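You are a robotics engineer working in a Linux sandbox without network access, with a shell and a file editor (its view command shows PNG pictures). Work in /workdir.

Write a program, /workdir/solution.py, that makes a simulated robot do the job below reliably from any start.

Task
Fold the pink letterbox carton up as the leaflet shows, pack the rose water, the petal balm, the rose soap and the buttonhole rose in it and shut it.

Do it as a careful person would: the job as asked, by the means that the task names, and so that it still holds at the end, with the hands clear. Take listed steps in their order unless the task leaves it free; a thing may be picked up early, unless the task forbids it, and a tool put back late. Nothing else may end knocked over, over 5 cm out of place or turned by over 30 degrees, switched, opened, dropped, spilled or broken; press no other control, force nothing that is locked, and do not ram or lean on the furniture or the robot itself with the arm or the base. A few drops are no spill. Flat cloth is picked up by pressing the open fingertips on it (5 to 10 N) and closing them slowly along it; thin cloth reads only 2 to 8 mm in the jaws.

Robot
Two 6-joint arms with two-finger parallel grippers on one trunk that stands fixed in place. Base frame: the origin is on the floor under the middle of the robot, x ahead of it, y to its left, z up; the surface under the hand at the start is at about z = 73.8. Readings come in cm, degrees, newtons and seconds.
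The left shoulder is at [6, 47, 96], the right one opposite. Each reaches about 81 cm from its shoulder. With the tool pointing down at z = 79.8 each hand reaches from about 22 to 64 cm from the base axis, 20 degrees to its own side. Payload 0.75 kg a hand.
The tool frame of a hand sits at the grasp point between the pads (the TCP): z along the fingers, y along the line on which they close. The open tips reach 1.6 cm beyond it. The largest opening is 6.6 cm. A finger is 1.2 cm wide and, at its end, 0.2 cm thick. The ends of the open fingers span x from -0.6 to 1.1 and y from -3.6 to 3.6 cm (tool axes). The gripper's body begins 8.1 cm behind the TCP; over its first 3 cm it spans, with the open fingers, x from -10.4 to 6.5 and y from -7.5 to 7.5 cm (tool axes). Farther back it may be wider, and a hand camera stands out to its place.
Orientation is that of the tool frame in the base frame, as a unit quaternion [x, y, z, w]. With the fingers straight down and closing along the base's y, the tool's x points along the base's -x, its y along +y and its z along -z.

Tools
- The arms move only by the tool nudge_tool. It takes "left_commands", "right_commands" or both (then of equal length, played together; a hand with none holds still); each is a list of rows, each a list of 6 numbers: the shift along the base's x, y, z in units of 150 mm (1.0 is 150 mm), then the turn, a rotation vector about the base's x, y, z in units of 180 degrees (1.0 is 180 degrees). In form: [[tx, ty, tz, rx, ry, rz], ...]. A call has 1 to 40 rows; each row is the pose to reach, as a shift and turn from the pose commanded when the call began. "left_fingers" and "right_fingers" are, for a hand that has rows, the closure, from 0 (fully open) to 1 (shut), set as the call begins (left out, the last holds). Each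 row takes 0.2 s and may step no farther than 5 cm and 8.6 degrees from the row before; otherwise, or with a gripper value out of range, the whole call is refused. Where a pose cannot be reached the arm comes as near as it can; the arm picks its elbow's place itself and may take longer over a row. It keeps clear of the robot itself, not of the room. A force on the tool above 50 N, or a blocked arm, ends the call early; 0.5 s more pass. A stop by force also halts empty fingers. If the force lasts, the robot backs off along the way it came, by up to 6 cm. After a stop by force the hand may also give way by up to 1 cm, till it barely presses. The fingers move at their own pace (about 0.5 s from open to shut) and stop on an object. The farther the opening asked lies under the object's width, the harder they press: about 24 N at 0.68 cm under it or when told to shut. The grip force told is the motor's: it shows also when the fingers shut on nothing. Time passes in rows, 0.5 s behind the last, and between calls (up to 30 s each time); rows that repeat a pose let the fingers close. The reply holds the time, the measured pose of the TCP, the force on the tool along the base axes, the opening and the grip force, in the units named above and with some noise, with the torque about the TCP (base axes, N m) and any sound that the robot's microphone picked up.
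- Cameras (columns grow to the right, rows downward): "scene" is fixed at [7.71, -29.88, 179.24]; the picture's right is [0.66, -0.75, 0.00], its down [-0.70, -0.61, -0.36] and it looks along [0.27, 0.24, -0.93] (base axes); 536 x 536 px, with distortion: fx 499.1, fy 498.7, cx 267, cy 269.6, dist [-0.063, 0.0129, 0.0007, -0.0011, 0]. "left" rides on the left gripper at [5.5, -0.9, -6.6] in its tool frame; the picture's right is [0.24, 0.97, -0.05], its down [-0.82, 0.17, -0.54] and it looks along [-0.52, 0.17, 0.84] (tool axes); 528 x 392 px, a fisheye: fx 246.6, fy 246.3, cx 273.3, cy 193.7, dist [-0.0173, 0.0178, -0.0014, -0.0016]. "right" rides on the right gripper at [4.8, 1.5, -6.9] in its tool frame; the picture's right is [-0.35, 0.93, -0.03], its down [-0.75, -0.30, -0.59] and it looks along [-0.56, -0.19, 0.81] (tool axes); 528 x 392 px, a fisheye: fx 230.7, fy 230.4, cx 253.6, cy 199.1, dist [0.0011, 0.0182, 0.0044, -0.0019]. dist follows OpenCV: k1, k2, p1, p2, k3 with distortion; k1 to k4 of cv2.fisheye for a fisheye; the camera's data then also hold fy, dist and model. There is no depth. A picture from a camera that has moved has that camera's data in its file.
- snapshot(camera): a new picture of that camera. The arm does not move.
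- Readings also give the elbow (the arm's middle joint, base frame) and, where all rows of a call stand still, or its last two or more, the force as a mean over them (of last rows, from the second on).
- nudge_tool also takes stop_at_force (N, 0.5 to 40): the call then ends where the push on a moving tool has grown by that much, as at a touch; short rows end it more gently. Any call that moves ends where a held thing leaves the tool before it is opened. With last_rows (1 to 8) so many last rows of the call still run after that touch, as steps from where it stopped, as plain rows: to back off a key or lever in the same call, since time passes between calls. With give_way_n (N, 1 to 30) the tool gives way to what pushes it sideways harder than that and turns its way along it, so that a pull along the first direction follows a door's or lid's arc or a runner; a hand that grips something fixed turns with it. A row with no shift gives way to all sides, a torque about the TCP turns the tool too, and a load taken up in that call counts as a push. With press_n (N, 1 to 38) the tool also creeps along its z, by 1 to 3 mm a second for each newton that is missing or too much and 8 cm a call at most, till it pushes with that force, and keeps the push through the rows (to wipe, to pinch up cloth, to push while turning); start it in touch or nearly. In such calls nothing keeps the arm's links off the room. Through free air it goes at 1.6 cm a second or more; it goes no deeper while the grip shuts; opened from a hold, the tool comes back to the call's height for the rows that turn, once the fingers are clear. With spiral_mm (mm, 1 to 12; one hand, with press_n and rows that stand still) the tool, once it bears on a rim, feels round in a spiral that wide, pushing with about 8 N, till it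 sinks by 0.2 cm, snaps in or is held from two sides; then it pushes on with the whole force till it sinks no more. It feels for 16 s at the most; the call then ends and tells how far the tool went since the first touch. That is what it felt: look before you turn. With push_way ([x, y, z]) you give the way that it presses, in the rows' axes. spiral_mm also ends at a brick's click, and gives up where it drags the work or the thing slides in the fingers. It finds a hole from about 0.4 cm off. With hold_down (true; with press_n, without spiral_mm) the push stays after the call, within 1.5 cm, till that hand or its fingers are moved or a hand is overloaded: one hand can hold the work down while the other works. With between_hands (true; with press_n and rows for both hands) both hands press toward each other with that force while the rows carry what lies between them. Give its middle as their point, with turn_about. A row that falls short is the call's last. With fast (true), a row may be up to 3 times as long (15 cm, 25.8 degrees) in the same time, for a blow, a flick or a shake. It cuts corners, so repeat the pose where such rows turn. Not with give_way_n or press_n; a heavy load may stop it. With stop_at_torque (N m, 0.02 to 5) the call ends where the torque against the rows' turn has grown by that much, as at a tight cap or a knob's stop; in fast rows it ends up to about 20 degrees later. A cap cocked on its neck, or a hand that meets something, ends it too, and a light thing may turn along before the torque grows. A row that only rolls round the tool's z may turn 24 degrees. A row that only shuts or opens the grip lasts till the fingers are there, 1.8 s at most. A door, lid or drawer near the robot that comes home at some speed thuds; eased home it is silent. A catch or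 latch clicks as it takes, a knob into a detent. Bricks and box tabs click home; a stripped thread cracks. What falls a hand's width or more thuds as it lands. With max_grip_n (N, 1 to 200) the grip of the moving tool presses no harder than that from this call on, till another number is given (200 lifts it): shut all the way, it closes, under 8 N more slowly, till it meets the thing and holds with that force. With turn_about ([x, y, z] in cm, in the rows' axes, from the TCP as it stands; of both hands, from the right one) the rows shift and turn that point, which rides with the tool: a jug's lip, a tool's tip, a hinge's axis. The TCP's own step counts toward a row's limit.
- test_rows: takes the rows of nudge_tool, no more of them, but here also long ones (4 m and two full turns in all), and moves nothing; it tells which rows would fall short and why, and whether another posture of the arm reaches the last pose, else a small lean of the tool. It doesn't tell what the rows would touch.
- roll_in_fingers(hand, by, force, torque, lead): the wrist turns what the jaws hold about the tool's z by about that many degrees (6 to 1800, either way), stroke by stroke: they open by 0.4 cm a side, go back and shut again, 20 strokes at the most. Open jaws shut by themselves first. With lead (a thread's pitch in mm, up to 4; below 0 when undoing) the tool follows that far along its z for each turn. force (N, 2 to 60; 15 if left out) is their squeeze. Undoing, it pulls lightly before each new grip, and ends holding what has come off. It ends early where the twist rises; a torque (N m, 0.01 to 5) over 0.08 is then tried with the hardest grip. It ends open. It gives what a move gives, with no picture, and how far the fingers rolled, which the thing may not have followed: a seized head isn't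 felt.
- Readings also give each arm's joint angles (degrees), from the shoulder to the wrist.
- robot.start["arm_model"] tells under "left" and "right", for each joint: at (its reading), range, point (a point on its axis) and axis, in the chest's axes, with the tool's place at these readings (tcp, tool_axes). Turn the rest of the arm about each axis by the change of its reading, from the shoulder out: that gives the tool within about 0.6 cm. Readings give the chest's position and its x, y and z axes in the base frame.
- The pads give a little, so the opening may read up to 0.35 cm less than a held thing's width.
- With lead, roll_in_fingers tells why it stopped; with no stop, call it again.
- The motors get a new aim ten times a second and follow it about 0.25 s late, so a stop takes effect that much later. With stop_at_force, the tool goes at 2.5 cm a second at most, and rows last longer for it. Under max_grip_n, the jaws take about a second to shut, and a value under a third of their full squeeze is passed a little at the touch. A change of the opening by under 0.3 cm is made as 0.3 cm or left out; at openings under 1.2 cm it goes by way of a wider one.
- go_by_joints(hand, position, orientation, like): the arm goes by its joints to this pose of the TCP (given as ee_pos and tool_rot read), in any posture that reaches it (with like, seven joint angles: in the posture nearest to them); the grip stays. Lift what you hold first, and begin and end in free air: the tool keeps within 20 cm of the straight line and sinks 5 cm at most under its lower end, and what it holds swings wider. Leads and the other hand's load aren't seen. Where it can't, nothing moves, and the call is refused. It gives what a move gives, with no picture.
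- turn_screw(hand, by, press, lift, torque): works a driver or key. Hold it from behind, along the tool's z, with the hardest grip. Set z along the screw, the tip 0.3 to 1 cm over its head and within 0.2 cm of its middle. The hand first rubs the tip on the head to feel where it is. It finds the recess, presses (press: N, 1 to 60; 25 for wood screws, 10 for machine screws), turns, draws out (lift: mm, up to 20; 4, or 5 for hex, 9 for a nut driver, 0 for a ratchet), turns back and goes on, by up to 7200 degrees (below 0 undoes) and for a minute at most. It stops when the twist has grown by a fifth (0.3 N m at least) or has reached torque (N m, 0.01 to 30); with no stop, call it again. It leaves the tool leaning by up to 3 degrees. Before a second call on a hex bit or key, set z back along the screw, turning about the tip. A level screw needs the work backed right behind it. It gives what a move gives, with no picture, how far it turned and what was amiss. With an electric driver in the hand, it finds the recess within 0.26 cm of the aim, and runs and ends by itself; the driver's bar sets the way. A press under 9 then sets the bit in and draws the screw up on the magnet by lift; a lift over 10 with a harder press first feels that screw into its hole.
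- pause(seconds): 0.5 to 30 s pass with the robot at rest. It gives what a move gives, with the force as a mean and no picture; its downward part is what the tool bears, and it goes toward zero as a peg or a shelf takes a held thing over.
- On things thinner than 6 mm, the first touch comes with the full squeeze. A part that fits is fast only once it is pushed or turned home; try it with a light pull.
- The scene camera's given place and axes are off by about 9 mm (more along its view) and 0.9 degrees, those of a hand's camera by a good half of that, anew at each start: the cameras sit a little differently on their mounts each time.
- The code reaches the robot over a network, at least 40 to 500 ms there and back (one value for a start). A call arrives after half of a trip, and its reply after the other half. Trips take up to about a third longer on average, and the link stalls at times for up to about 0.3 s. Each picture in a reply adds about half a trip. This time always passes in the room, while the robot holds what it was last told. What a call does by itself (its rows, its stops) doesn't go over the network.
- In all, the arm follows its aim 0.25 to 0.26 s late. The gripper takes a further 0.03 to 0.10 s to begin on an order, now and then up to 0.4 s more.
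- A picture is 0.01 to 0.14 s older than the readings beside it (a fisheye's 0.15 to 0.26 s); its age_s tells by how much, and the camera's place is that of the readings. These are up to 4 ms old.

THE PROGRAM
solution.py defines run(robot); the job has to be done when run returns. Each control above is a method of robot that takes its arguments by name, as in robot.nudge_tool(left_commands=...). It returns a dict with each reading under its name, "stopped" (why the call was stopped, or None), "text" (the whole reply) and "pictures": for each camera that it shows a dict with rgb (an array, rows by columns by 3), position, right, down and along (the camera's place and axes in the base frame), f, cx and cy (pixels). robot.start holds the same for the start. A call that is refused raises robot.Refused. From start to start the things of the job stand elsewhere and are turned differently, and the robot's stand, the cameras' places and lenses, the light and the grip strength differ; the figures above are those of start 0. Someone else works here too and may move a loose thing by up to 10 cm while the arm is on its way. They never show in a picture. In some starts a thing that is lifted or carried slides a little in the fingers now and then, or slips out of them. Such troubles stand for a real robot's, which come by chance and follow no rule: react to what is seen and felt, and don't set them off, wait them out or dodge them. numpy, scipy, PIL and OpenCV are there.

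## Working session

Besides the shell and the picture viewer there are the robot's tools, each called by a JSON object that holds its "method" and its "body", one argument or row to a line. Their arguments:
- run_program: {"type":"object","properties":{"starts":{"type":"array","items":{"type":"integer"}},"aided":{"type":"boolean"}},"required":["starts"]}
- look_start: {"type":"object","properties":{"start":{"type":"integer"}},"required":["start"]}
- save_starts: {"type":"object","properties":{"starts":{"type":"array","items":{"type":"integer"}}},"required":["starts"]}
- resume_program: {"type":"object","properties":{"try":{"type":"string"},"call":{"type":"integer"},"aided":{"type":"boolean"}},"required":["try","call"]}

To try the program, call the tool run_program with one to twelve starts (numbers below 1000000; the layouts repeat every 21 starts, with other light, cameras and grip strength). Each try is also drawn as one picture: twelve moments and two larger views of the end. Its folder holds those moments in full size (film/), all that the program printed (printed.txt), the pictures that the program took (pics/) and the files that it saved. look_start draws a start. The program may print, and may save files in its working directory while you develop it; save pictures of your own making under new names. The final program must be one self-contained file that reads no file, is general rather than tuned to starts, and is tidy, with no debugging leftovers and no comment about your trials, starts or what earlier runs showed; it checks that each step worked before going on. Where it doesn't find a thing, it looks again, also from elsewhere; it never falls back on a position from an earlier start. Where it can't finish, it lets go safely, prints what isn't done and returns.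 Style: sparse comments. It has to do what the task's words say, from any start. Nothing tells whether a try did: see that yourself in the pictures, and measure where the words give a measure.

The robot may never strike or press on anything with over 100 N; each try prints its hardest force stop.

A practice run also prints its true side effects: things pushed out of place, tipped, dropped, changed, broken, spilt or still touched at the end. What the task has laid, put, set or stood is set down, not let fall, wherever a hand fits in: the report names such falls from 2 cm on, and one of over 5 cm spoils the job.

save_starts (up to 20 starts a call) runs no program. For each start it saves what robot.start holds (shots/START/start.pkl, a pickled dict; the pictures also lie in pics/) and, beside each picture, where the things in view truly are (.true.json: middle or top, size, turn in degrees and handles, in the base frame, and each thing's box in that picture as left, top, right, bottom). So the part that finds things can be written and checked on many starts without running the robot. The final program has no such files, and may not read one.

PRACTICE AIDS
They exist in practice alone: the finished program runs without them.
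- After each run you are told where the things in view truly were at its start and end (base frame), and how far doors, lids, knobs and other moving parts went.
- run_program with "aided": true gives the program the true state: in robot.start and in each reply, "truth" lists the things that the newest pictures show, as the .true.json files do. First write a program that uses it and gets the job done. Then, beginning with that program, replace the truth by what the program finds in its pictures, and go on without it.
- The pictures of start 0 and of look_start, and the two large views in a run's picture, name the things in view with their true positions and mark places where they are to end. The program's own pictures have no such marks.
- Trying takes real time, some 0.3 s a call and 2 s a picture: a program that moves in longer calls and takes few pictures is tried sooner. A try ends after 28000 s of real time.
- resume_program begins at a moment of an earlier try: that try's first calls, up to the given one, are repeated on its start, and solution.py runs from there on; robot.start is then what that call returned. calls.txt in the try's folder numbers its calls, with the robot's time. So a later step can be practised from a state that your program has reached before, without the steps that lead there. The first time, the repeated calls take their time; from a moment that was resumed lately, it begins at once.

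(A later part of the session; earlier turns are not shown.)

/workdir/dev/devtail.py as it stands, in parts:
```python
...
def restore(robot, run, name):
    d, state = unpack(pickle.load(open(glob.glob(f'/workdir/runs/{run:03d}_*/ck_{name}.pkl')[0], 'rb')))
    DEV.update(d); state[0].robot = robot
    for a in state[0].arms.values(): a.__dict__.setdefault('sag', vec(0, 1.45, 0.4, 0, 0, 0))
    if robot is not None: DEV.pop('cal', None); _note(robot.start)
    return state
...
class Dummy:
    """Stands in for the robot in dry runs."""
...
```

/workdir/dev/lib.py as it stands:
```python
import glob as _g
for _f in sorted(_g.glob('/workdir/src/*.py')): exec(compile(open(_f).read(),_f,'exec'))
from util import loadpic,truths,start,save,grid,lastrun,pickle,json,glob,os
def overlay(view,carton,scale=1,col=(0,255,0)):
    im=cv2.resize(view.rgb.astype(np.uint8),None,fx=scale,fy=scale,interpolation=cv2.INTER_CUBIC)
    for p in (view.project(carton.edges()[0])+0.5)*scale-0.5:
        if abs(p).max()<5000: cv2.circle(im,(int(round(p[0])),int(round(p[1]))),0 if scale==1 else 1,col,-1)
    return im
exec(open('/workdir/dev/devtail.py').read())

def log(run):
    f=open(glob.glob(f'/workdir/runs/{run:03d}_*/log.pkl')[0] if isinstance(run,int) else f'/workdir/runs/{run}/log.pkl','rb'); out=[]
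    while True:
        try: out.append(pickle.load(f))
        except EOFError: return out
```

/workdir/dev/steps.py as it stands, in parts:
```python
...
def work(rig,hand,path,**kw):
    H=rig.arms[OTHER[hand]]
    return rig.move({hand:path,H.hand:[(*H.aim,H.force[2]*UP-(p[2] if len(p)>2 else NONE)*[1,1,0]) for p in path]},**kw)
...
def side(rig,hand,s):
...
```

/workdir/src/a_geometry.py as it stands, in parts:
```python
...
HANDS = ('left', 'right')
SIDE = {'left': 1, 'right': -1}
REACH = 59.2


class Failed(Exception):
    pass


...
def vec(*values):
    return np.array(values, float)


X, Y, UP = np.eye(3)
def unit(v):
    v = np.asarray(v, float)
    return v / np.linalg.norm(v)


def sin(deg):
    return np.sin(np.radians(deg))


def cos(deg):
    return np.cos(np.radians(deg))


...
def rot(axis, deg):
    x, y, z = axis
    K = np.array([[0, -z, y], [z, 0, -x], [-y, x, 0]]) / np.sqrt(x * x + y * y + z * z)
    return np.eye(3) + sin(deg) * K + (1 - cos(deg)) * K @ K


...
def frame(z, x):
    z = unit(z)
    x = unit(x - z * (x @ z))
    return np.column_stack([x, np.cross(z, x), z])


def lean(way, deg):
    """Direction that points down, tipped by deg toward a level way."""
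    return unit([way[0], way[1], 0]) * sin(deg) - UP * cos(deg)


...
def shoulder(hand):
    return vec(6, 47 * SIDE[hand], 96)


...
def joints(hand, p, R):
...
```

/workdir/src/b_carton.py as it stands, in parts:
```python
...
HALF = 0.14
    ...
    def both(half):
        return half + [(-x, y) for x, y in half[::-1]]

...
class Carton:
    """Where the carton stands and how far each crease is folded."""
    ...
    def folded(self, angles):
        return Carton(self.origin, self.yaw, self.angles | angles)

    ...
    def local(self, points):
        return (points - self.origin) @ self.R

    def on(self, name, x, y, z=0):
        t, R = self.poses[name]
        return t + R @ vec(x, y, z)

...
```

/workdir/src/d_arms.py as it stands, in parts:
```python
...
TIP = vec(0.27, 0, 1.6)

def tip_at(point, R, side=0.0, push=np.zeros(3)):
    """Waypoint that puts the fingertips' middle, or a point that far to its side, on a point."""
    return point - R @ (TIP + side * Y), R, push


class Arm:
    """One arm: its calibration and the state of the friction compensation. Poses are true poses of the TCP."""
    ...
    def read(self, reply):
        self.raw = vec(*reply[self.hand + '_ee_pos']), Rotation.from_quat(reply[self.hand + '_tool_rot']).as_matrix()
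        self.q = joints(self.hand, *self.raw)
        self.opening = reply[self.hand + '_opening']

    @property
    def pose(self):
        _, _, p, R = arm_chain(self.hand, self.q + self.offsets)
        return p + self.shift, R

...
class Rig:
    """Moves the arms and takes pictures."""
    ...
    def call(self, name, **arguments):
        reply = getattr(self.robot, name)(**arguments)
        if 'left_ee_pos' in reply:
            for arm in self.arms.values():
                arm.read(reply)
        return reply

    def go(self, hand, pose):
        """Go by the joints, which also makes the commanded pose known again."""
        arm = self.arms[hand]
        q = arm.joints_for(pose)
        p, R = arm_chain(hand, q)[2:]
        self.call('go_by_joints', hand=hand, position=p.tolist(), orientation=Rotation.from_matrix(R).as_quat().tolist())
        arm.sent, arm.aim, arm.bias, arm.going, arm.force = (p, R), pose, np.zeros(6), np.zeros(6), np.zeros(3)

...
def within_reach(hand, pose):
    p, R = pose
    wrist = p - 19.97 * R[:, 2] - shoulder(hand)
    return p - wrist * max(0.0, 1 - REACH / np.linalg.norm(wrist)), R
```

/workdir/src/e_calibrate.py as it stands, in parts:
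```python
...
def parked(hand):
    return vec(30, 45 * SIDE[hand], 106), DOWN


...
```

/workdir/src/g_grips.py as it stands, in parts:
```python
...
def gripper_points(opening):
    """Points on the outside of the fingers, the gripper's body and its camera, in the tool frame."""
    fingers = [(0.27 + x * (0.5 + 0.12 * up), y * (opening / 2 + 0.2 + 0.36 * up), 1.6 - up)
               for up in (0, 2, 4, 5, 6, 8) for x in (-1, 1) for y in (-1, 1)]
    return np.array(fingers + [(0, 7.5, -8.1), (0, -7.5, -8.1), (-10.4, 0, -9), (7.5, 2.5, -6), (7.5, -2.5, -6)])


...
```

View /workdir/v/t.png

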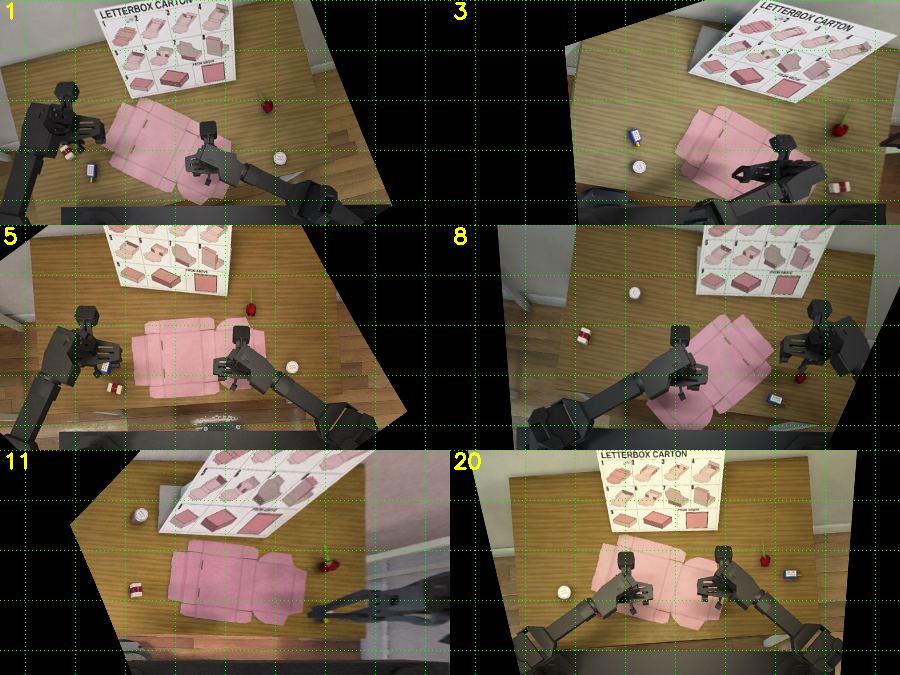

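```bash
cd /workdir && grep -n "arc(1[67]" runs/060_start14/solution.py; cat runs/043_start14/printed.txt | cut -c1-110 | head -28; cat runs/045_start14/printed.txt | head -5; cat runs/051_start14/printed.txt | head -8;  cat runs/053_start14/printed.txt | head -8; cat runs/059_start14/printed.txt | head -18
```

```text
812:    rig.move({hand:[arc(b) for b in (70,90,110,130,150)[0 if enter else 2:]]+[arc(172,4)]},fingers={hand:gap(6)},step=.7,rest=20); S('flat')
  lift o2.16 e[-0.2 -0.1  0.4] F[-1. -5.  1.] [51] c42.8,0.6 y-180 fe-=49
  30 o0.24 e[-0.  -0.1 -0.4] F[-16.   7.  -6.] [53] c42.5,0.7 y-178 fe-=73 side-=24
  raised o0.24 e[-0.2 -0.3 -0.2] F[-6.  0.  2.] [54] c42.4,0.8 y-177 side-=54
  off o1.63 e[-0.   0.  -0.1] F[-6.  6. -5.] [56] c42.5,0.7 y-178 fe-=41 side-=26
  ready o5.23 e[ 0.  -0.1 -0.2] F[-3.  2.  2.] [58] c42.5,0.7 y-178 
[ -32.24   65.5    38.46  -19.72   64.93 -119.36]
  86 o5.3 e[-0.2 -0.2  0. ] F[-16.   8.  -2.] [59] c42.5,0.7 y-178 side-=82
  fork o5.23 e[ 1.1 -0.5 -0.4] F[-9.  8.  2.] [61] c42.4,0.7 y-177 fe-=-57 side-=108
  back o5.28 e[ 0.2 -0.1 -0.6] F[-13.   9.  -4.] [63] c42.4,0.7 y-177 fe-=-19 side-=90
  110 o5.28 e[ 0.3 -0.1 -0.5] F[-14.   8.  -3.] [64] c42.4,0.7 y-177 side-=113
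  125 o5.3 e[ 0.6 -0.1 -0.7] F[-13.   9.  -1.] [65] c42.4,0.7 y-177 side-=135
  144 o5.35 e[ 0.1 -0.2 -0.2] F[-16.  10.   4.] [66] c42.3,0.8 y-177 be-=-18 fe-=-22 side-=144
  off o5.23 e[-0.  -0.1 -0.2] F[11. -9.  2.] [68] c42.3,0.8 y-177 be-=-11 fe-=-19 side-=85
  lift o1.58 e[0.1 0.2 0.9] F[ 0. -4.  3.] [71] c42.3,0.8 y-176 fe+=60
  30 o0.24 e[-0.1 -0.  -0.1] F[11. -7. -1.] [73] c42.4,0.8 y-177 fe+=73 side+=27
  raised o0.24 e[-0.1 -0.1 -0.1] F[13. -6.  4.] [74] c42.4,0.7 y-177 side+=60
  off o1.63 e[-0. -0.  0.] F[ 1.  0. -5.] [76] c42.4,0.8 y-177 fe+=40 side+=30
  ready o5.33 e[ 0.1  0.  -0. ] F[-1.  0.  3.] [78] c42.4,0.8 y-177 
[-56.03  31.29 107.33 -24.26  25.58  48.06]
  86 o5.38 e[0.1 0.1 0.1] F[10. -6.  3.] [79] c42.4,0.8 y-177 side+=85
  fork o5.35 e[-0.1  0.3  0.4] F[-3.  8. -2.] [81] c42.5,0.8 y-177 fe+=-59 side+=98
  back o5.35 e[-0.2 -0.1  0.2] F[ 8. -6.  1.] [83] c42.5,0.8 y-177 fe+=-21 side+=92
  110 o5.38 e[-0.1  0.   0. ] F[ 9. -5.  3.] [84] c42.5,0.8 y-177 side+=110
  125 o5.35 e[-0.2 -0.2 -0.2] F[ 7. -4.  4.] [85] c42.5,0.8 y-177 side+=129
  144 o5.4 e[ 0.  -0.4 -0.5] F[11. -7. 14.] [86] c42.5,0.8 y-177 be+=-28 fe+=-31 side+=148
  off o5.33 e[-0.   0.   0.1] F[-6.  7. -3.] [88] c42.5,0.8 y-177 be+=-22 fe+=-21 side+=88
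CHECKPOINT sides call 88
  front ear- o0.0 e[-0.1 -0.2 -0.1] F[ 12. -12.   2.] [90] c42.5,0.8 y-177 fe-=150 side-=91
  25 o3.02 e[-0.  0.  0.] F[ 7. -6.  2.] [90] c42.5,0.8 y-177 fe+=26
  90 o3.02 e[-0.1 -0.2  0. ] F[ 5. -8.  3.] [91] c42.5,0.8 y-177 fe+=89
  140 o3.02 e[-0.2 -0.2  0. ] F[ 4. -8.  3.] [92] c42.5,0.8 y-177 fe+=141 side+=84
  off o3.02 e[-0.1  0.   0. ] F[-6.  8. -4.] [93] c42.5,0.8 y-177 fe+=81
  25 o3.02 e[-0.1 -0.1 -0.3] F[-11.   8.  -4.] [95] c42.5,0.8 y-177 fe-=23
  lift o3.0 e[-0.1  0.5  1.2] F[ 1. -6.  6.] [101] c42.6,0.7 y-178 inner=19 top=55
  rest o5.95 e[-0.1  0.   0.1] F[-1.  1.  2.] [102] c42.6,0.8 y-178 inner=4 top=23
  under o5.95 e[-0.2  0.1  0.2] F[-1. -0. -5.] [103] c42.6,0.8 y-178 
  pinch o0.19 e[-0.3  0.2  0.3] F[ 2.  1. -1.] [104] c42.6,0.8 y-178 front=8 inner=10 top=36
  up o0.22 e[-0.3 -0.4 -0.2] F[ 10. -17.  -0.] [105] c42.5,0.7 y-177 front=78 inner=6 fe-=87 fe+=87 side+=83 top=27
  off o2.59 e[-0.1  0.1  0.1] F[-1. -0. -5.] [107] c42.5,0.7 y-177 front=38 fe-=82 fe+=81 top=24
CHECKPOINT curl call 107
  50 o5.57 e[-0.2 -0.3  0. ] F[ 7. -8.  1.] [109] c42.5,0.7 y-177 front=80 inner=9 fe-=87 fe+=88 top=36
  120 o5.64 e[-0.1 -0.  -0.1] F[ 5. -5.  4.] [109] c42.5,0.7 y-177 front=87 inner=20 fe-=89 side-=89 fe+=89 side+=89 top=93
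  140 o4.27 e[ 0.2  0.1 -0.3] F[ 6. -6.  5.] [110] c42.5,0.7 y-177 inner=38 top=97
  155 o3.02 e[ 0.2  0.1 -0.5] F[ 6. -6.  5.] [111] c42.5,0.7 y-177 front=89 inner=56
  shut o0.82 e[-0.   0.1  0.1] F[-3.  4.  8.] [112] c42.7,0.6 y-178 inner=109 top=71
  press o0.82 e[-0.   0.1  0.1] F[-9. 10. 19.] [113] c42.7,0.6 y-178 inner=107 top=74
CHECKPOINT rolled call 114
  25 o3.0 e[-0.  0. -0.] F[8. 6. 3.] [116] c42.9,0.8 y-177 inner=103 be+=18 top=77
  90 o3.0 e[-0.1  0.1 -0.1] F[8. 8. 2.] [117] c42.8,0.8 y-177 be+=88
  press o0.91 e[ 0.3 -0.2 -0.8] F[-8. 10. 18.] [115] c42.5,0.9 y-177 inner=100 top=80
  !! 118 {'heard': 'click, click'}
  dragged o0.84 e[-0.1 -0.1 -0.2] F[-1.  1. 11.] [119] c42.8,1.4 y171 
  140 o3.0 e[-0.3  0.1  0. ] F[-6. -9. -4.] [122] c42.5,1.6 y168 be+=151
  off o3.0 e[-0.1 -0.   0.1] F[-0.  0. -5.] [123] c42.5,1.6 y168 be+=87
  140 o3.02 e[ 0.3  0.  -0.1] F[13. 14.  3.] [126] c42.9,1.7 y170 be-=159
  off o3.0 e[-0.1  0.1 -0.1] F[ 1.  1. -4.] [127] c42.9,1.6 y170 be-=91
  hold 25.0 o6.43 e[-0.1  0.2  0.8] F[ 1. -0. 28.] [133] c42.8,1.7 y168 
CHECKPOINT held call 133
  lift o0.6 e[ 0.5 -0.4  0.6] F[-1. -1. -3.] [136] c42.9,1.8 y168 
  rest o5.98 e[-0.3  0.   0.2] F[-1. -1.  3.] [137] c42.9,1.8 y168 
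    hinge None end [28.65  1.95]
  under o6.0 e[-0.3 -0.   0.6] F[-7. -4. -4.] [138] c42.9,1.8 y168 back=11 flap=2
    hinge None end [25.18 10.75]
  pinch o0.19 e[-0.2  0.2  0.1] F[ 4. 10. -1.] [139] c42.9,1.7 y168 
    hinge None end [14.22 15.95]
  50 o0.19 e[-0.2  0.1 -0.3] F[  3.  10. -10.] [140] c42.9,1.7 y168 back=53
    hinge None end [12.29 19.55]
```

```bash
cd /workdir && grep -l "WHY" runs/*/printed.txt | head; grep -h "WHY" runs/*/printed.txt | cut -c1-150 | sort | uniq -c | sort -rn | head -8; python3 - <<'E'
import sys; sys.path.insert(0,'/workdir/dev')
from lib import *
for d in sorted(glob.glob('runs/*/log.pkl')):
    L=log(d.split('/')[1])
    for k,(n,name,last,arms,T) in enumerate(L):
        if last['stopped'] and 'left the' in last['stopped']:
            print(d,n,last['stopped'],last.get('taken'),last['time_s']-L[k-1][2]['time_s'],len(L)-k)
L=log(73); print({k:v for k,v in L[0][2].items() if k in('taken','stops so far')})
E
```

```text
runs/056_start14/printed.txt
      1   WHY 165 joint 6 at its end (1 is at the shoulder)
      1   WHY 162 joint 6 at its end (1 is at the shoulder)
      1   WHY 161 joint 6 at its end (1 is at the shoulder)
      1   WHY 160 joint 6 at its end (1 is at the shoulder)
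      1   WHY 159 joint 6 at its end (1 is at the shoulder)
      1   WHY 158 stopped in row 4 (right hand): the arm was blocked (hand on something outside); the commanded pose is now the 
      1   WHY 157 stopped in row 7 (right hand): the arm was blocked (hand on something outside); the commanded pose is now the 
      1   WHY 155 joint 6 at its end (1 is at the shoulder)
runs/039_start14/log.pkl 77 stopped in row 3 (left hand): the held thing left the tool; the commanded pose is now the measured one None 1.8000000000000114 8
{}
```

```bash
cd /workdir && python3 - <<'E'
s=open('src/d_arms.py').read()
s=s.replace("""        self.opening = reply[self.hand + '_opening']
""","""        self.opening, self.load = reply[self.hand + '_opening'], reply[self.hand + '_ft_force'][2]
""")
s=s.replace("""        if 'left_ee_pos' in reply:
""","""        self.heard += str(reply.get('heard', ''))
        if 'left_ee_pos' in reply:
""")
s=s.replace('''def tip_at(point, R, side=0.0, push=np.zeros(3)):
    """Waypoint that puts the fingertips' middle, or a point that far to its side, on a point."""
    return point - R @ (TIP + side * Y), R, push
''','''def tip_at(point, R, side=0.0, push=(0, 0, 0)):
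    """Waypoint that puts the fingertips' middle, or a point that far to its side, on a point."""
    return point - R @ (TIP + side * Y), R, vec(*push)
''')
open('src/d_arms.py','w').write(s)
s=open('src/a_geometry.py').read()
s=s.replace('''class Failed(Exception):
    pass
''','''class Missed(Exception):
    """An attempt at a step went wrong."""


class Failed(Exception):
    """The job cannot be finished."""
''').replace("REACH = 59.2\n","REACH = 59.2\nOPEN = 6.6\n")
open('src/a_geometry.py','w').write(s)
E
cat > src/h_job.py <<'E'
# ---------------------------------------------------------------- working on the carton

FLAT = Carton((0, 0, 0), 0)


class Hand:
    """An arm at work. Its waypoints (place, axes, push) are given in the carton's frame."""

    def __init__(self, job, name):
        self.job, self.name, self.arm = job, name, job.rig.arms[name]
        self.holds = None

    @property
    def other(self):
        return self.job.hands[HANDS[self.name == HANDS[0]]]

    def here(self, up=0.0, back=0.0, push=(0, 0, 0)):
        p, R = self.arm.aim
        return *self.job.carton.to_local(p + up * UP - back * R[:, 2], R), vec(*push)

    def move(self, *path, jaws=None, grip=None, other=None, braced=False, **options):
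        """Go along the path. The other hand may follow a path of its own, or brace the carton against the pushes."""
        c = self.job.carton
        if braced:
            other = [self.other.here(push=(-push[0], -push[1], self.other.arm.force[2])) for _, _, push in path]
        paths = {hand.name: [(*c.to_base(p, R), c.R @ push) for p, R, push in way] for hand, way in ((self, path), (self.other, other)) if way}
        if jaws is not None:
            options['fingers'] = {self.name: 1 - min(jaws, OPEN) / OPEN}
        if jaws is not None or grip:
            options['max_grip_n'] = grip or 200
        why = self.job.rig.move(paths, **{'step': 1, **options})
        if why:
            raise Missed(why)

    def travel(self, goal, *path, height=9.0, step=2.5, **options):
        c = self.job.carton
        route = self.arm.route(c.to_base(*goal[:2]), c.origin[2] + height)
        self.move(*[(*c.to_local(*pose), np.zeros(3)) for pose in route], *path, step=step, **options)

    def pinch(self, least=0.1, most=0.6, grip=None):
        self.move(self.here(), jaws=0, grip=grip, rest=6 if grip else 3)
        if not least < self.arm.opening < most:
            raise Missed(f'the jaws shut to {self.arm.opening} cm')

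    def let_go(self, jaws, *path, step=1.5):
        self.move(*[self.here()] * 3, *path, jaws=jaws, step=step)

    def hold_down(self, point, R, force=30):
        """Press the carton on the table with the open fingertips."""
        if self.holds == point:
            return
        self.release()
        self.travel(tip_at(point + 2.5 * UP, R), jaws=OPEN)
        self.holds = point
        self.move(tip_at(point + 0.7 * UP, R), tip_at(point + 0.6 * UP, R, push=-0.5 * force * UP), step=0.7)
        self.move(self.here(push=-np.clip(1.5 * force - self.arm.load, 0.5 * force, 1.2 * force) * UP))

    def hold_front_wall(self):
        if self.holds == 'wall':
            return
        self.release()
        self.travel(self.job.tip((0, -7.8, 7)), jaws=3.5)
        self.move(self.job.tip((0, -7.8, 3.4)))
        self.holds = 'wall'
        self.pinch(0.6, 1.2)

    def release(self):
        """Stop holding the carton and rise clear of it."""
        if self.holds:
            self.move(self.here(push=3 * UP))
            self.let_go(3 if self.holds == 'wall' else OPEN, self.here(up=7))
        self.holds = None

    def park(self):
        self.release()
        self.travel((*self.job.carton.to_local(*parked(self.name)), np.zeros(3)), height=18, step=4)

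    def back_off(self):
        """Let go, get into free air whatever has happened, and make the commanded pose known again."""
        rig, arm, self.holds = self.job.rig, self.arm, None
        p, R = arm.pose
        rig.move({self.name: (p, R)})
        rig.move({self.name: (p, R)}, fingers={self.name: max(0, 1 - (arm.opening + 2) / OPEN)}, max_grip_n=200, rest=3)
        p = p + 4 * unit(UP - R[:, 2])
        rig.move({self.name: [(p, R), (p + 6 * UP, R)]}, step=1.5)
        rig.go(self.name, within_reach(self.name, (p + 7 * UP, R), 57))


class Job:
    """What is known about the work, and what its steps share."""

    def __init__(self, rig, carton):
        self.rig, self.carton = rig, carton
        self.near = 1 if cos(carton.yaw) < 0 else -1
        self.hands = {name: Hand(self, name) for name in HANDS}
        self.fore, self.rear = (self.hands[name] for name in HANDS[::self.near])

    def angle(self, *creases):
        return sum(self.carton.angles[name] for name in creases)

    def axes(self, z):
        """Tool axes with the fingers along z and the hand camera on the robot's side."""
        return frame(z, self.near * X)

    def tip(self, point, tilt=0.0, finger=0.0, push=(0, 0, 0)):
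        """Waypoint with the fingers tipped toward the lid, for the fingertip that stands that far toward the lid."""
        return tip_at(vec(*point), self.axes(lean(Y, tilt)), -self.near * finger, push)

    def look(self, expected=None, moved=1.5):
        """See where the carton is and how the creases stand that are expected at about these angles."""
        views = [self.rig.view(camera) for camera in ('scene', *HANDS)]
        self.carton = track(views, self.carton, expected or {}, moved)

    def insist(self, what, act, expected, done, tries=4):
        """Attempt a step until it is seen to be done."""
        for attempt in range(tries):
            try:
                act(attempt)
            except Missed as why:
                print(f'{what}: {why}')
                for hand in sorted(self.hands.values(), key=lambda hand: bool(hand.holds)):
                    hand.back_off()
            self.look(expected)
            if done():
                return
        raise Failed(f'could not {what}')


E
cat > src/i_fold.py <<'E'
# ---------------------------------------------------------------- folding

def sign(s):
    return '+' if s > 0 else '-'


def facing(normal, toward):
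    """Tool axes with the jaws closing along the normal."""
    z = unit(toward - normal * (toward @ normal))
    return np.column_stack([np.cross(normal, z), normal, z])


def pry(job, hand, edge, way, force, arc, attempt):
    """Catch an edge that lies on the table with one pad and lift it along an arc of (rise, advance, tilt)."""
    def pad(advance, rise=0.0, tilt=10, push=(0, 0, 0)):
        return job.tip(edge + advance * w + rise * UP, way * tilt, -2.97 * way, push)

    w, gap, force = way * Y, 0.6 + 0.3 * attempt, force * (1 + attempt / 3)
    across = np.cross(UP, unit((edge - job.carton.local(shoulder(hand.name))) * [1, 1, 0]))
    across *= 2 * np.sign(across @ w)
    hand.travel(pad(-gap, 2), jaws=5.94)
    hand.move(pad(-gap), pad(-gap, push=-4 * UP), pad(-gap, push=3 * w - 4 * UP), pad(0, push=3 * w - 4 * UP),
              pad(0, push=max(4, force) * w - 3 * UP + across), step=0.4, braced=True)
    hand.move(*[pad(0, push=force * w - UP + across)] * 2, *[pad(d, h, tilt, force * w + across) for h, d, tilt in arc],
              step=arc[-1][0] / 17, rest=8, jaws=0, grip=force + 1.5)
    return pad


def hold_blank(job):
    job.rear.hold_down((0, 6, 0), frame(lean(-Y, 35), Y))


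def hold_tray(job):
    job.fore.hold_down((0, 0, 0), job.axes(lean(vec(-0.4 * job.near, 1, 0), 22)))


def raise_side(job, s):
    """Break a side's crease by its ear, then fold it far enough over that it springs back to upright."""
    hand, wall, ear = job.fore, 'side' + sign(s), 'front ear' + sign(s)

    def by_ear(a, force=0):
        shape = FLAT.folded({wall: a, ear: 72})
        p = shape.on(ear, 13.8 * s, -11.4)
        R = facing(-job.near * shape.poses[ear][1][:, 2], rot(Y, -0.7 * s * a) @ lean(Y, 18))
        return tip_at(p, R, 0, force * unit(np.cross(-s * Y, p - 10.15 * s * X)))

    def behind(a, r=4.5, inward=0, down=0, yaw=0):
        p = FLAT.folded({wall: a}).on(wall, (10.15 + r) * s, -6.2, -HALF) + 0.6 * sin(yaw) * s * X
        R = facing(-job.near * s * rot(UP, s * yaw) @ X, lean(Y, 18 - yaw / 8))
        return tip_at(p, R, -2.64 * job.near, (-inward * s, 0, -down))

    def start(attempt):
        hold_blank(job)
        if job.angle(ear) < 20:
            pad = pry(job, hand, vec(13.2 * s, -13.8, 0), 1, 2, ((1.04, 0.09, 10), (1.85, 0.29, 16), (2.63, 0.61, 23), (3.18, 0.91, 28)), attempt)
            hand.move(pad(-1, 3, 28), jaws=5.94, braced=True)
        else:
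            hand.travel(job.tip((13.2 * s, -14.8, 3), 28, -2.97), jaws=5.94)
        hand.move(*[job.tip((13.2 * s, y, 1.1), 28, -2.97) for y in (-14.8, -12.8)], by_ear(0))
        hand.pinch(grip=14)
        hand.move(*[by_ear(a, 5) for a in (3, 10, 20, 30)], *[by_ear(a, 4) for a in (40, 50, 65)], step=0.6, rest=8, braced=True)
        hand.move(by_ear(45), braced=True)
        hand.let_go(1.7, hand.here(back=4), hand.here(back=4, up=4))

    def overfold(attempt):
        hold_blank(job)
        now = job.angle(wall)
        hand.travel(behind(now - 14, 5.8), height=10, step=1.5, jaws=5.3)
        hand.move(*[behind(a, r, 3) for a, r in ((15, 4.5), (35, 4.3), (50, 4), (70, 3.5)) if a > now - 25], behind(86, 3, 3), braced=True)
        if job.angle(ear) > 0:
            hand.move(*[behind(88, 3, 3, yaw=yaw) for yaw in (30, 55, 76)], rest=3, braced=True)
            hand.move(*[behind(88, 3, 3, yaw=yaw) for yaw in (55, 30)], braced=True)
        hand.move(behind(90, 4.5, 3), behind(110, 4.5, 4, 2), behind(125, 4.5, 5, 6), behind(144, 4.5, 5, 14 + 6 * attempt),
                  step=0.6, rest=25, braced=True)
        hand.move(*[behind(a) for a in (120, 100, 80, 60)], braced=True)
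        hand.move(hand.here(up=7), step=2)

    job.insist('lift a side', start, {wall: 28, ear: 40}, lambda: job.angle(wall) > 15)
    job.insist('stand a side up', overfold, {wall: 86, ear: -5, 'back ear' + sign(s): -15}, lambda: job.angle(wall) > 80)


def fold_ear(job, end, s):
    """Sweep an ear in, far enough that it springs back to square."""
    wall, ear = 'side' + sign(s), f'{end} ear' + sign(s)
    hand, k, hold = (job.fore, -1, lambda: hold_blank(job)) if end == 'front' else (job.rear, 1, lambda: press_front_wall(job))

    def behind(a):
        yaw = np.clip(0.75 * a, -10, 100)
        R = frame(lean(-k * Y, 8 + max(a, 0) / 11), vec(-s * sin(yaw), k * cos(yaw), 0))
        return tip_at(FLAT.folded({wall: 88, ear: a}).on(ear, 11.2 * s, 12.1 * k, -0.25), R, 1.5 * k * s)

    def sweep(attempt):
        hold()
        start = min(job.angle(ear) - 20, 55)
        hand.travel(behind(start), jaws=3)
        hand.move(*[behind(a) for a in (0, 25, 50, 70, 90, 110, 130, 153 + 7 * k + 5 * attempt) if a > start], rest=20)
        hand.move(*[behind(a) for a in (120, 95, 72)], step=1.5)
        hand.move(hand.here(up=9), step=2)

    job.insist(f'fold a {end} ear in', sweep, {ear: 86}, lambda: job.angle(ear) > 80 + 4 * k)


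def fold_front(job):
    """Raise the front wall and roll its top and inner wall in over the ears until the tabs sit in their slots."""
    hand = job.fore

    def curled(a, t):
        return FLAT.folded({'front': a, 'top': t / 2, 'inner': t / 2})

    def by_end(a, t):
        shape = curled(a, t)
        return tip_at(shape.on('inner', 0, -18), job.axes(shape.poses['inner'][1][:, 1]))

    def over(a, t, tilt=20, jaws=5.6, along=3.9, down=0):
        return job.tip(curled(a, t).on('inner', 0, -14.2 - along, -0.2), tilt, jaws / 2, -down * UP)

    def start(attempt):
        hold_blank(job)
        if job.angle('front', 'top', 'inner') < 15:
            pad = pry(job, hand, vec(0, -19.3, 0), 1, 6, ((1, 0.05, 10), (2, 0.3, 10), (2.9, 0.7, 10), (3.5, 1.2, 10), (3.9, 2, 14)), attempt)
            hand.move(pad(-1, 3, 30), jaws=5.94, braced=True)
        else:
            hand.travel(job.tip((0, -20.3, 3), 30, -2.97), jaws=5.94)
        hand.move(*[job.tip((0, y, 0.75), 35, -2.97) for y in (-20.3, -18.5)], by_end(5, 50), step=0.7)
        hand.pinch(grip=20)
        hand.move(by_end(30, 40), by_end(50, 40), by_end(70, 35), by_end(85, 25), step=0.6, rest=5)
        hand.move(by_end(55, 25))
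        hand.let_go(2.6, hand.here(back=4.5))

    def roll(attempt):
        hold_blank(job)
        hand.travel(over(35, 15), height=12, jaws=5.6)
        hand.move(over(60, 30), over(80, 50), over(85, 70), over(87, 90, down=3), over(88, 120, 12, down=5), step=0.8)
        hand.move(over(88, 140, 6, 4.2, 4.3, 7), step=0.5, jaws=4.2)
        hand.move(over(89, 155, 2, 3, 4.5, 7), step=0.5, jaws=3)
        hand.move(job.tip((0, -7.8, 0.9)), step=0.5, rest=5, jaws=0)
        hand.holds = 'wall'
        hand.move(hand.here(push=-20 * UP), rest=5, grip=10)
        hand.move(hand.here(push=-20 * UP), rest=5, grip=200)
        hand.release()

    job.insist('lift the front wall', start, {'front': 38, 'top': 24, 'inner': 6}, lambda: job.angle('front') > 22)
    job.insist('lock the front wall', roll, {'front': 89.5, 'top': 80, 'inner': 99},
               lambda: job.angle('front') > 84 and job.angle('top', 'inner') > 170)


def press_front_wall(job):
    job.fore.hold_front_wall()
    job.fore.move(job.fore.here(push=-12 * UP))


def by_flap(job, back, lid, flap, along=2.7, x=0.0, lift=0.0):
    """Waypoint with the jaws on the flap; the lid's angle counts from the table."""
    shape = FLAT.folded({'back': back, 'lid': lid - back, 'flap': flap})
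    return tip_at(shape.on('flap', x * job.near, 28.7 + along), job.axes(-shape.poses['flap'][1][:, 1]), 0, lift * UP)


def take_flap(job, x=0.0):
    now = job.angle('back'), job.angle('back', 'lid'), job.angle('flap')
    job.rear.travel(by_flap(job, *now, 8, x), by_flap(job, *now, x=x), height=12, step=2, jaws=5.5)
    job.rear.pinch()


def raise_back(job):
    """Pull the back wall up by the lid, which breaks the creases of both."""
    hand, x = job.rear, -4 * job.near

    def pull(attempt):
        hold_tray(job)
        if job.angle('back', 'lid', 'flap') > 40:
            take_flap(job, 6)
        else:
            if job.angle('back', 'lid') < 4:
                arc = [(h, h * h / 38, max(10, 3.5 * h - 21)) for h in (1, 2, 4, 6, 8, 10, 12, 14)]
                pad = pry(job, hand, vec(x, 33.2, 0), -1, 3, arc, attempt)
                hand.move(*[hand.here()] * 3, pad(-5.3, 16.2, 28), pad(-1, 1, 35), jaws=5.94, braced=True)
            else:
                hand.travel(job.tip((x, 34.2, 1), -35, 2.97), height=14, jaws=5.94)
            hand.move(job.tip((x, 31.7, 1), -40, 2.97), by_flap(job, 0, 20, 25, x=-4), by_flap(job, 0, 35, 10, x=-4), by_flap(job, 0, 50, 0, x=6))
            hand.pinch()
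        hand.move(by_flap(job, 0, 70, 0, x=6), by_flap(job, 0, 88, 0, x=6))
        hand.move(*[by_flap(job, a, 88, 0, x=6, lift=6 * cos(a)) for a in (10, 30, 50)], by_flap(job, 70, 100, -12, x=6, lift=5),
                  by_flap(job, 86, 108, -22, x=6, lift=8), step=0.6, rest=10)
        hand.move(by_flap(job, 60, 90, 0, x=6), by_flap(job, 48, 70, 0, x=6), by_flap(job, 45, 60, 0, x=6), step=1.5)
        hand.let_go(OPEN, hand.here(back=5))

    job.insist('raise the back wall', pull, {'back': 37, 'lid': 23, 'flap': 0}, lambda: job.angle('back') > 20)


def bend_wing(job, s):
    """Pinch a wing of the raised lid and roll it in."""
    hand, wing = job.rear, 'wing' + sign(s)

    def on_wing(a, r=3.1, back=0):
        t, R = FLAT.folded(job.carton.angles).poses['lid']
        out, tilt = vec(s * cos(a), 0, sin(a)), 6 + a / 10
        return tip_at(t + R @ (vec(9.7 * s, 25.1 + back, 0) + r * out), R @ frame(-cos(tilt) * Y - sin(tilt) * out, s * job.near * out))

    def roll(attempt):
        hold_tray(job)
        now = job.angle(wing)
        hand.travel(on_wing(now, 3.6, 8), on_wing(now, 3.6, 5), on_wing(now), height=22, step=2, jaws=OPEN)
        hand.pinch()
        hand.move(*[on_wing(a) for a in range(25, 126, 25) if a > now], rest=10)
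        hand.move(on_wing(100), on_wing(75))
        hand.move(on_wing(75), on_wing(70, 3.6, 8), step=2.5, jaws=2)

    job.insist('bend a wing in', roll, {wing: 68, 'back': 37, 'lid': 23}, lambda: job.angle(wing) > 50)


def bend_flap(job):
    """Fold the flap in while laying the lid back. The flap stays springy, for that is what keeps the lid shut."""
    hand = job.rear

    def fold(attempt):
        hold_tray(job)
        take_flap(job)
        lowering = [by_flap(job, *shape) for shape in ((18, 38, 18), (3, 15, 45)) if shape[1] < job.angle('back', 'lid')]
        hand.move(*lowering, by_flap(job, 0, 3, 75), by_flap(job, 0, 1, 100), by_flap(job, 0, 1, 122 + 4 * attempt), rest=15)
        hand.move(by_flap(job, 0, 1, 100), by_flap(job, 0, 2, 75))
        hand.let_go(3, by_flap(job, 0, 2, 75, 11))

    job.insist('bend the flap in', fold, {'back': 1, 'lid': 8, 'flap': 66},
               lambda: job.angle('flap') > 56 and job.angle('back', 'lid') < 28)


def crease_wing(job, s):
    """Press a wing over on to the lying lid, so that it springs back to square."""
    hand, wing = job.rear, 'wing' + sign(s)

    def outside(out, height, down=0.0, above=0.0):
        R = frame(lean(s * X, np.degrees(np.arcsin((height - 0.6) / 6))), Y)
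        return tip_at(vec((9.7 + out) * s, 22.5, HALF + height + above), R, 3 * np.sign(s * R[0, 1]), -down * UP)

    def behind(a, down=0.0):
        return outside(3.2 * cos(a), 3.2 * sin(a) + 0.2, down)

    def press(attempt):
        hold_tray(job)
        hand.travel(outside(3.3, 3, above=7), outside(3.3, 3), step=1.5, jaws=6)
        hand.move(*[behind(a) for a in (70, 90, 110, 130, 150)], behind(170, 3 + 6 * attempt), step=0.7, rest=20)
        hand.move(behind(140), behind(110), behind(85), outside(1, 3, above=9), step=1.5)

    job.insist('crease a wing', press, {wing: 93, 'lid': 5}, lambda: job.angle(wing) > 85)


E
cat > src/k_shut.py <<'E'
# ---------------------------------------------------------------- shutting the lid

def raise_lid(job):
    """Lift the lid by its flap, scoop the shut fingers under it and push the back wall up."""
    hand = job.rear

    def under_lid(a, r):
        return job.tip((0, 13.45 + r * cos(a), 0.4 + r * sin(a)), -48)

    def behind_wall(a, tilt, force=0):
        return job.tip(FLAT.folded({'back': a}).on('back', 0, 12.35, -0.3), -tilt, 0, -force * Y)

    def lift(attempt):
        job.fore.hold_front_wall()
        take_flap(job)
        hand.move(*[by_flap(job, 0, a, 54, x=3) for a in (25, 50, 70 + 4 * attempt)], step=1.5, rest=5)
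        hand.move(by_flap(job, 0, 50, 58, x=3), by_flap(job, 0, 25, 85), step=1.5)
        hand.move(by_flap(job, 0, 22, 66), step=1.5)
        hand.let_go(3, by_flap(job, 0, 22, 66, 8))

    def scoop(attempt):
        job.fore.hold_front_wall()
        hand.travel(job.tip((0, 35, 10), -40), job.tip((0, 32, 2.5), -48), under_lid(8, 13), height=13, step=1.5, jaws=0)
        hand.move(under_lid(25, 13), under_lid(45, 12.5), under_lid(70, 10), under_lid(82, 6), job.tip((0, 15.3, 2), -48),
                  job.tip((0, 14.6, 0.25), -45), job.tip((0, 13, 0.25), -45))
        hand.move(behind_wall(20, 45, 1), behind_wall(45, 48, 1), behind_wall(72, 55, 2), behind_wall(86, 58, 2), step=0.6, rest=10, braced=True)
        hand.move(behind_wall(60, 55), behind_wall(40, 55), job.tip((0, 17, 6), -65), step=1.2, braced=True)

    if job.angle('back', 'lid') < 14:
        job.insist('lift the lid', lift, {'back': 2, 'lid': 20, 'flap': 64}, lambda: job.angle('back', 'lid') > 11)
    if job.angle('back') < 22:
        job.insist('push the back wall up', scoop, {'back': 35, 'lid': 31}, lambda: job.angle('back') > 22)


def shut_lid(job):
    """The rear hand brings back wall and lid over with its open jaws; the fore hand tucks the flap in and presses the lid home."""
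    fore, rear = job.fore, job.rear

    def at(y, z, tilt=50, down=0):
        return job.tip((0, y, z), tilt, 0, -down * UP)

    def behind(a, tilt, force=0):
        return job.tip(FLAT.folded({'back': a}).on('back', 0, 12.15, -0.3), -tilt, OPEN / 2, -force * Y)

    def on_flap(ajar, flap, force, along=3.7, off=0):
        shape = FLAT.folded({'back': 87, 'lid': 93 - ajar, 'flap': flap})
        return job.tip(shape.on('flap', 0, 28.7 + along, -0.35 - off), 50, 0, force * Y)

    def shut(attempt):
        raise_lid(job)
        fore.release()
        fore.travel(at(-11, 4), at(-8.6, 4), step=1.5, jaws=0)
        if attempt:
            rear.travel(at(24, 8, -70), height=12)
        rear.move(*[at(16.5, 6.8, -74)] * 2, behind(48, 74), jaws=OPEN)
        rear.move(behind(70, 72, 1), behind(82, 62, 1), behind(84, 45, 1), behind(85, 32), step=0.6, braced=True)
        fore.move(at(-12, 5), at(-13, 10))
        job.look({'back': 86.5, 'lid': 70.5, 'flap': 64})
        ajar, flap = 180 - job.angle('back', 'lid'), job.angle('flap')
        if not 16 < ajar < 32:
            raise Missed('the lid does not come down')
        fore.move(on_flap(ajar, flap - 3, 0, off=1), on_flap(ajar, 80, 1), step=0.8)
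        fore.move(on_flap(ajar, 95, 1.5), on_flap(23, 112, 2), other=[behind(86, 32, 1), behind(86, 31, 2)], step=0.5)
        fore.move(on_flap(18, 112, 2, 3.3), on_flap(13, 104, 2, 2.5), other=[behind(86, 26, 2), behind(87, 21, 2)], step=0.4)
        fore.move(at(-9, 7, 45), at(-9, 11, 45), at(-5.5, 11, 45), at(-5.8, 5.6, 45), at(-5.8, 5.6, 45, 1.5), step=0.8, rest=3)
        rear.move(behind(70, 30), at(18, 16, -30))
        fore.move(at(-6, 8, 45), at(-13, 15, 45))

    job.insist('shut the lid', shut, {'back': 88, 'lid': 92, 'flap': 87}, lambda: job.angle('back', 'lid') > 175 and job.angle('back') > 80)


E
cat > dev/feas.py <<'E'
import sys; sys.path.insert(0,'/workdir/dev')
from lib import *
import lib
def rehearse(phase,pose):
    rig,c=restore(Dummy(),30,'cal')
    for a in rig.arms.values(): a.offsets*=0; a.shift*=0; a.load=15; a.opening=.2
    rig.heard=''
    job=Job(rig,Carton((*pose[:2],74.2),pose[2])); rec=[]
    def cmd(self,pose,force):
        self.aim,self.force=pose,force
        f=sys._getframe(); names=[]
        while f: names.append((f.f_code.co_name,f.f_lineno,f.f_code.co_filename)); f=f.f_back
        tag=[f'{n}:{l}' for n,l,fn in names if 'i_fold' in fn or 'k_shut' in fn]
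        rec.append((self.hand,*job.carton.to_local(*pose),job.carton.R.T@force,tag[0] if tag else '')); return pose
    Arm.command=cmd; Rig.send=lambda *a,**k:None
    Hand.pinch=lambda *a,**k:None
    def look(self,expected=None,moved=0): self.carton=self.carton.folded(expected or {})
    Job.look=look
    if phase==1:
        for s in (-1,1): raise_side(job,s)
        for s in (1,-1): fold_ear(job,'front',s)
        fold_front(job)
    else:
        job.carton=job.carton.folded({'back ear+':-15,'back ear-':-15})
        for s in (1,-1): fold_ear(job,'back',s)
        raise_back(job)
        for s in (1,-1): bend_wing(job,s)
        bend_flap(job)
        for s in (-1,1): crease_wing(job,s)
        shut_lid(job)
    return [r for r in rec if np.linalg.norm(job.carton.at(*r[1])-parked(r[0])[0])>1]
def judge(rec,pose,z=74.2):
    c=Carton((*pose[:2],z),pose[2])
    P=np.array([r[1] for r in rec])@c.R.T+c.origin; R=c.R@np.array([r[2] for r in rec]); F=np.array([r[3] for r in rec])@c.R.T
    S=np.array([shoulder(r[0]) for r in rec])
    far=np.linalg.norm(P-19.97*R[:,:,2]-S,axis=1)
    body=P[:,None]+np.einsum('nij,kj->nki',R,gripper_points(6)[-5:]); plat=np.minimum(20.5-body[...,0],87-body[...,2]).max(1)
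    idx=np.arange(0,len(rec),3); q=np.array([joints(rec[i][0],P[i],R[i]) for i in idx])
    return dict(far=(far.max(),rec[far.argmax()][4]),plat=(plat.max(),rec[plat.argmax()][4]),q5=(q[:,4].min(),rec[idx[q[:,4].argmin()]][4]),q5h=(q[:,4].max(),rec[idx[q[:,4].argmax()]][4]),q6=(abs(q[:,5]).max(),rec[idx[abs(q[:,5]).argmax()]][4]),q2=(q[:,1].max(),rec[idx[q[:,1].argmax()]][4]))
if __name__=='__main__':
  for phase,p0,yaws,ys in ((1,(42.5,.4,182),(150,160,170,180,190,200),(-4,0,4,8,12,16)),(2,(42,1.5,168),(150,160,170,180,190),(-8,-4,0,4,8))):
    rec=rehearse(phase,p0); print(phase,len(rec),{k:(round(v[0],1),v[1]) for k,v in judge(rec,p0).items()})
    for yaw in yaws:
        for x in (39,42,45):
            row=[]
            for y in ys:
                j=judge(rec,(x,y,yaw)); row.append(f"{j['far'][0]:.1f}"+'P'*int(j['plat'][0]>0)+'w'*int(j['q5'][0]<13)+'W'*int(j['q5h'][0]>122)+'r'*int(j['q6'][0]>170)+'s'*int(j['q2'][0]>69))
            print(yaw,x,' '.join(f'{r:8}' for r in row))
E
python3 - <<'E'
s=open('/workdir/src/b_carton.py').read()
s=s.replace('''    def on(self, name''','''    def to_base(self, p, R):
        return self.at(*p), self.R @ R

    def to_local(self, p, R):
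        return self.local(p), self.R.T @ R

    def on(self, name''')
open('/workdir/src/b_carton.py','w').write(s)
E
python3 dev/feas.py
```

```text
1 1044 {'far': (np.float64(60.4), 'overfold:71'), 'plat': (np.float64(-0.5), 'start:59'), 'q5': (np.float64(14.7), 'start:61'), 'q5h': (np.float64(106.1), 'start:126'), 'q6': (np.float64(152.8), 'sweep:96'), 'q2': (np.float64(71.9), 'overfold:71')}
150 39 69.3wWrs 66.7wrs  64.4wrs  62.2wrs  60.2rs   58.8r   
150 42 71.6wWrs 69.2wWrs 66.9wrs  64.8wrs  63.0rs   61.7rs  
150 45 73.9wWrs 71.6wWrs 69.4wWrs 67.4rs   65.8rs   64.5rs  
160 39 66.3wrs  63.8wrs  61.4wrs  59.3wr   57.4wr   55.8r   
160 42 68.6wrs  66.2wrs  63.9wrs  61.9wrs  60.1r    58.6r   
160 45 71.0wrs  68.6wWrs 66.5wrs  64.6wrs  62.9rs   61.4rs  
170 39 63.6Pws  60.9Pws  58.5Pwr  56.4Pwr  54.5Pwr  54.2Pwr 
170 42 65.8ws   63.3ws   61.0wrs  59.0wr   57.2wr   55.9wr  
170 45 68.0ws   65.7wrs  63.6wrs  61.6wrs  59.9wr   58.5wr  
180 39 61.6Ps   58.5P    56.0Pw   53.6Pwr  52.6Pwr  55.8Pwr 
180 42 63.4s    60.8s    58.4w    56.1wr   54.6wr   57.6wr  
180 45 65.6s    63.1s    60.8ws   58.7wr   57.0wr   59.5wrs 
190 39 61.5Pws  58.3Pw   55.1Pw   52.0Pw   54.9Pw   57.9Pwr 
190 42 63.2Ps   60.0P    56.9P    54.1Pw   56.9Pw   59.8Pwrs
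190 45 65.0s    61.9s    58.9     56.3w    59.0w    61.9wrs 
200 39 61.5Pws  58.2Pw   55.0Pw   54.7Pw   57.5Pw   60.5Pws 
200 42 63.2Pws  60.0Pw   56.9Pw   56.9Pw   59.6Pws  62.5Pws 
200 45 64.9Ps   61.9Pws  58.9Pw   59.1Pws  61.8Pws  64.6Pws 
2 1127 {'far': (np.float64(57.6), 'pull:182'), 'plat': (np.float64(-0.9), 'sweep:95'), 'q5': (np.float64(19.0), 'roll:202'), 'q5h': (np.float64(111.8), 'lift:16'), 'q6': (np.float64(169.6), 'roll:204'), 'q2': (np.float64(56.1), 'sweep:96')}
150 39 62.3Pwrs 59.6Pwr  57.0Pwr  59.6Pwr  62.9PwWr
150 42 64.5Pwrs 61.8Pwrs 59.3Pwr  60.9Pwr  64.2PwWr
150 45 66.7Prs  64.1Prs  61.7Pwrs 62.4PwWr 65.6PwWr
160 39 60.6Pr   57.5Pr   55.5Pr   58.7Pr   62.0PwWr
160 42 62.4s    59.4r    56.9r    60.1r    63.3Wr  
160 45 64.4s    61.4rs   59.0r    61.6Wr   64.7Wrs 
170 39 59.5P    56.4P    54.9P    58.0Pr   61.3PWr 
170 42 61.3s    58.3     56.4     59.4     62.6Wrs 
170 45 63.2s    60.3     58.0     61.0Ws   64.1Wrs 
180 39 58.6Pr   55.5P    55.6P    58.1P    61.0Ps  
180 42 60.4r    57.3     58.0     60.4s    63.1Ws  
180 45 62.2rs   59.3     60.5s    62.8s    65.3Ws  
190 39 57.9wr   58.6r    59.6r    61.2s    63.8s   
190 42 60.6r    61.3r    62.3rs   63.6s    66.0Ws  
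190 45 63.4rs   64.2rs   65.1rs   66.3s    68.3Ws  
```

```bash
cd /workdir && cat > /tmp/f.py <<'E'
import sys; sys.path.insert(0,'/workdir/dev')
from feas import *
rec=rehearse(1,(42.5,.4,182))
for p in ((42,2,180),(42,6,180),(42,10,180),(40,4,180),(42,6,172),(42,4,188),(45,6,180)):
    print(p,' '.join(f'{k}={v[0]:.1f}@{v[1]}' for k,v in judge(rec,p).items()))
E
python3 /tmp/f.py; sed -n '58,66p;71,76p;94,98p' src/i_fold.py | cut -c1-120
```

```text
(42, 2, 180) far=59.5@overfold:71 plat=-0.5@start:59 q5=11.5@start:61 q5h=98.5@start:126 q6=158.7@sweep:96 q2=65.5@overfold:71
(42, 6, 180) far=57.2@overfold:71 plat=-0.5@start:59 q5=7.7@start:61 q5h=89.8@start:126 q6=166.7@sweep:96 q2=56.9@overfold:71
(42, 10, 180) far=55.1@overfold:68 plat=-0.5@start:59 q5=4.0@start:61 q5h=87.0@pry:21 q6=175.3@sweep:96 q2=53.9@overfold:69
(40, 4, 180) far=56.7@overfold:71 plat=1.5@start:59 q5=9.8@start:61 q5h=91.0@start:126 q6=161.6@sweep:96 q2=55.6@overfold:71
(42, 6, 172) far=59.4@overfold:68 plat=-1.9@start:59 q5=2.8@start:61 q5h=92.7@start:61 q6=177.8@sweep:96 q2=64.5@pry:24
(42, 4, 188) far=56.9@start:126 plat=1.2@start:56 q5=14.8@start:61 q5h=95.2@start:126 q6=148.9@sweep:96 q2=54.6@overfold:71
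(45, 6, 180) far=59.7@overfold:71 plat=-3.5@start:59 q5=7.4@start:61 q5h=94.2@start:126 q6=167.4@sweep:96 q2=66.4@overfold:71
            hand.travel(job.tip((13.2 * s, -14.8, 3), 28, -2.97), jaws=5.94)
        hand.move(*[job.tip((13.2 * s, y, 1.1), 28, -2.97) for y in (-14.8, -12.8)], by_ear(0))
        hand.pinch(grip=14)
        hand.move(*[by_ear(a, 5) for a in (3, 10, 20, 30)], *[by_ear(a, 4) for a in (40, 50, 65)], step=0.6, rest=8, bra
        hand.move(by_ear(45), braced=True)
        hand.let_go(1.7, hand.here(back=4), hand.here(back=4, up=4))

    def overfold(attempt):
        hold_blank(job)
            hand.move(*[behind(88, 3, 3, yaw=yaw) for yaw in (30, 55, 76)], rest=3, braced=True)
            hand.move(*[behind(88, 3, 3, yaw=yaw) for yaw in (55, 30)], braced=True)
        hand.move(behind(90, 4.5, 3), behind(110, 4.5, 4, 2), behind(125, 4.5, 5, 6), behind(144, 4.5, 5, 14 + 6 * attem
                  step=0.6, rest=25, braced=True)
        hand.move(*[behind(a) for a in (120, 100, 80, 60)], braced=True)
        hand.move(hand.here(up=7), step=2)
        start = min(job.angle(ear) - 20, 55)
        hand.travel(behind(start), jaws=3)
        hand.move(*[behind(a) for a in (0, 25, 50, 70, 90, 110, 130, 153 + 7 * k + 5 * attempt) if a > start], rest=20)
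        hand.move(*[behind(a) for a in (120, 95, 72)], step=1.5)
        hand.move(hand.here(up=9), step=2)
```

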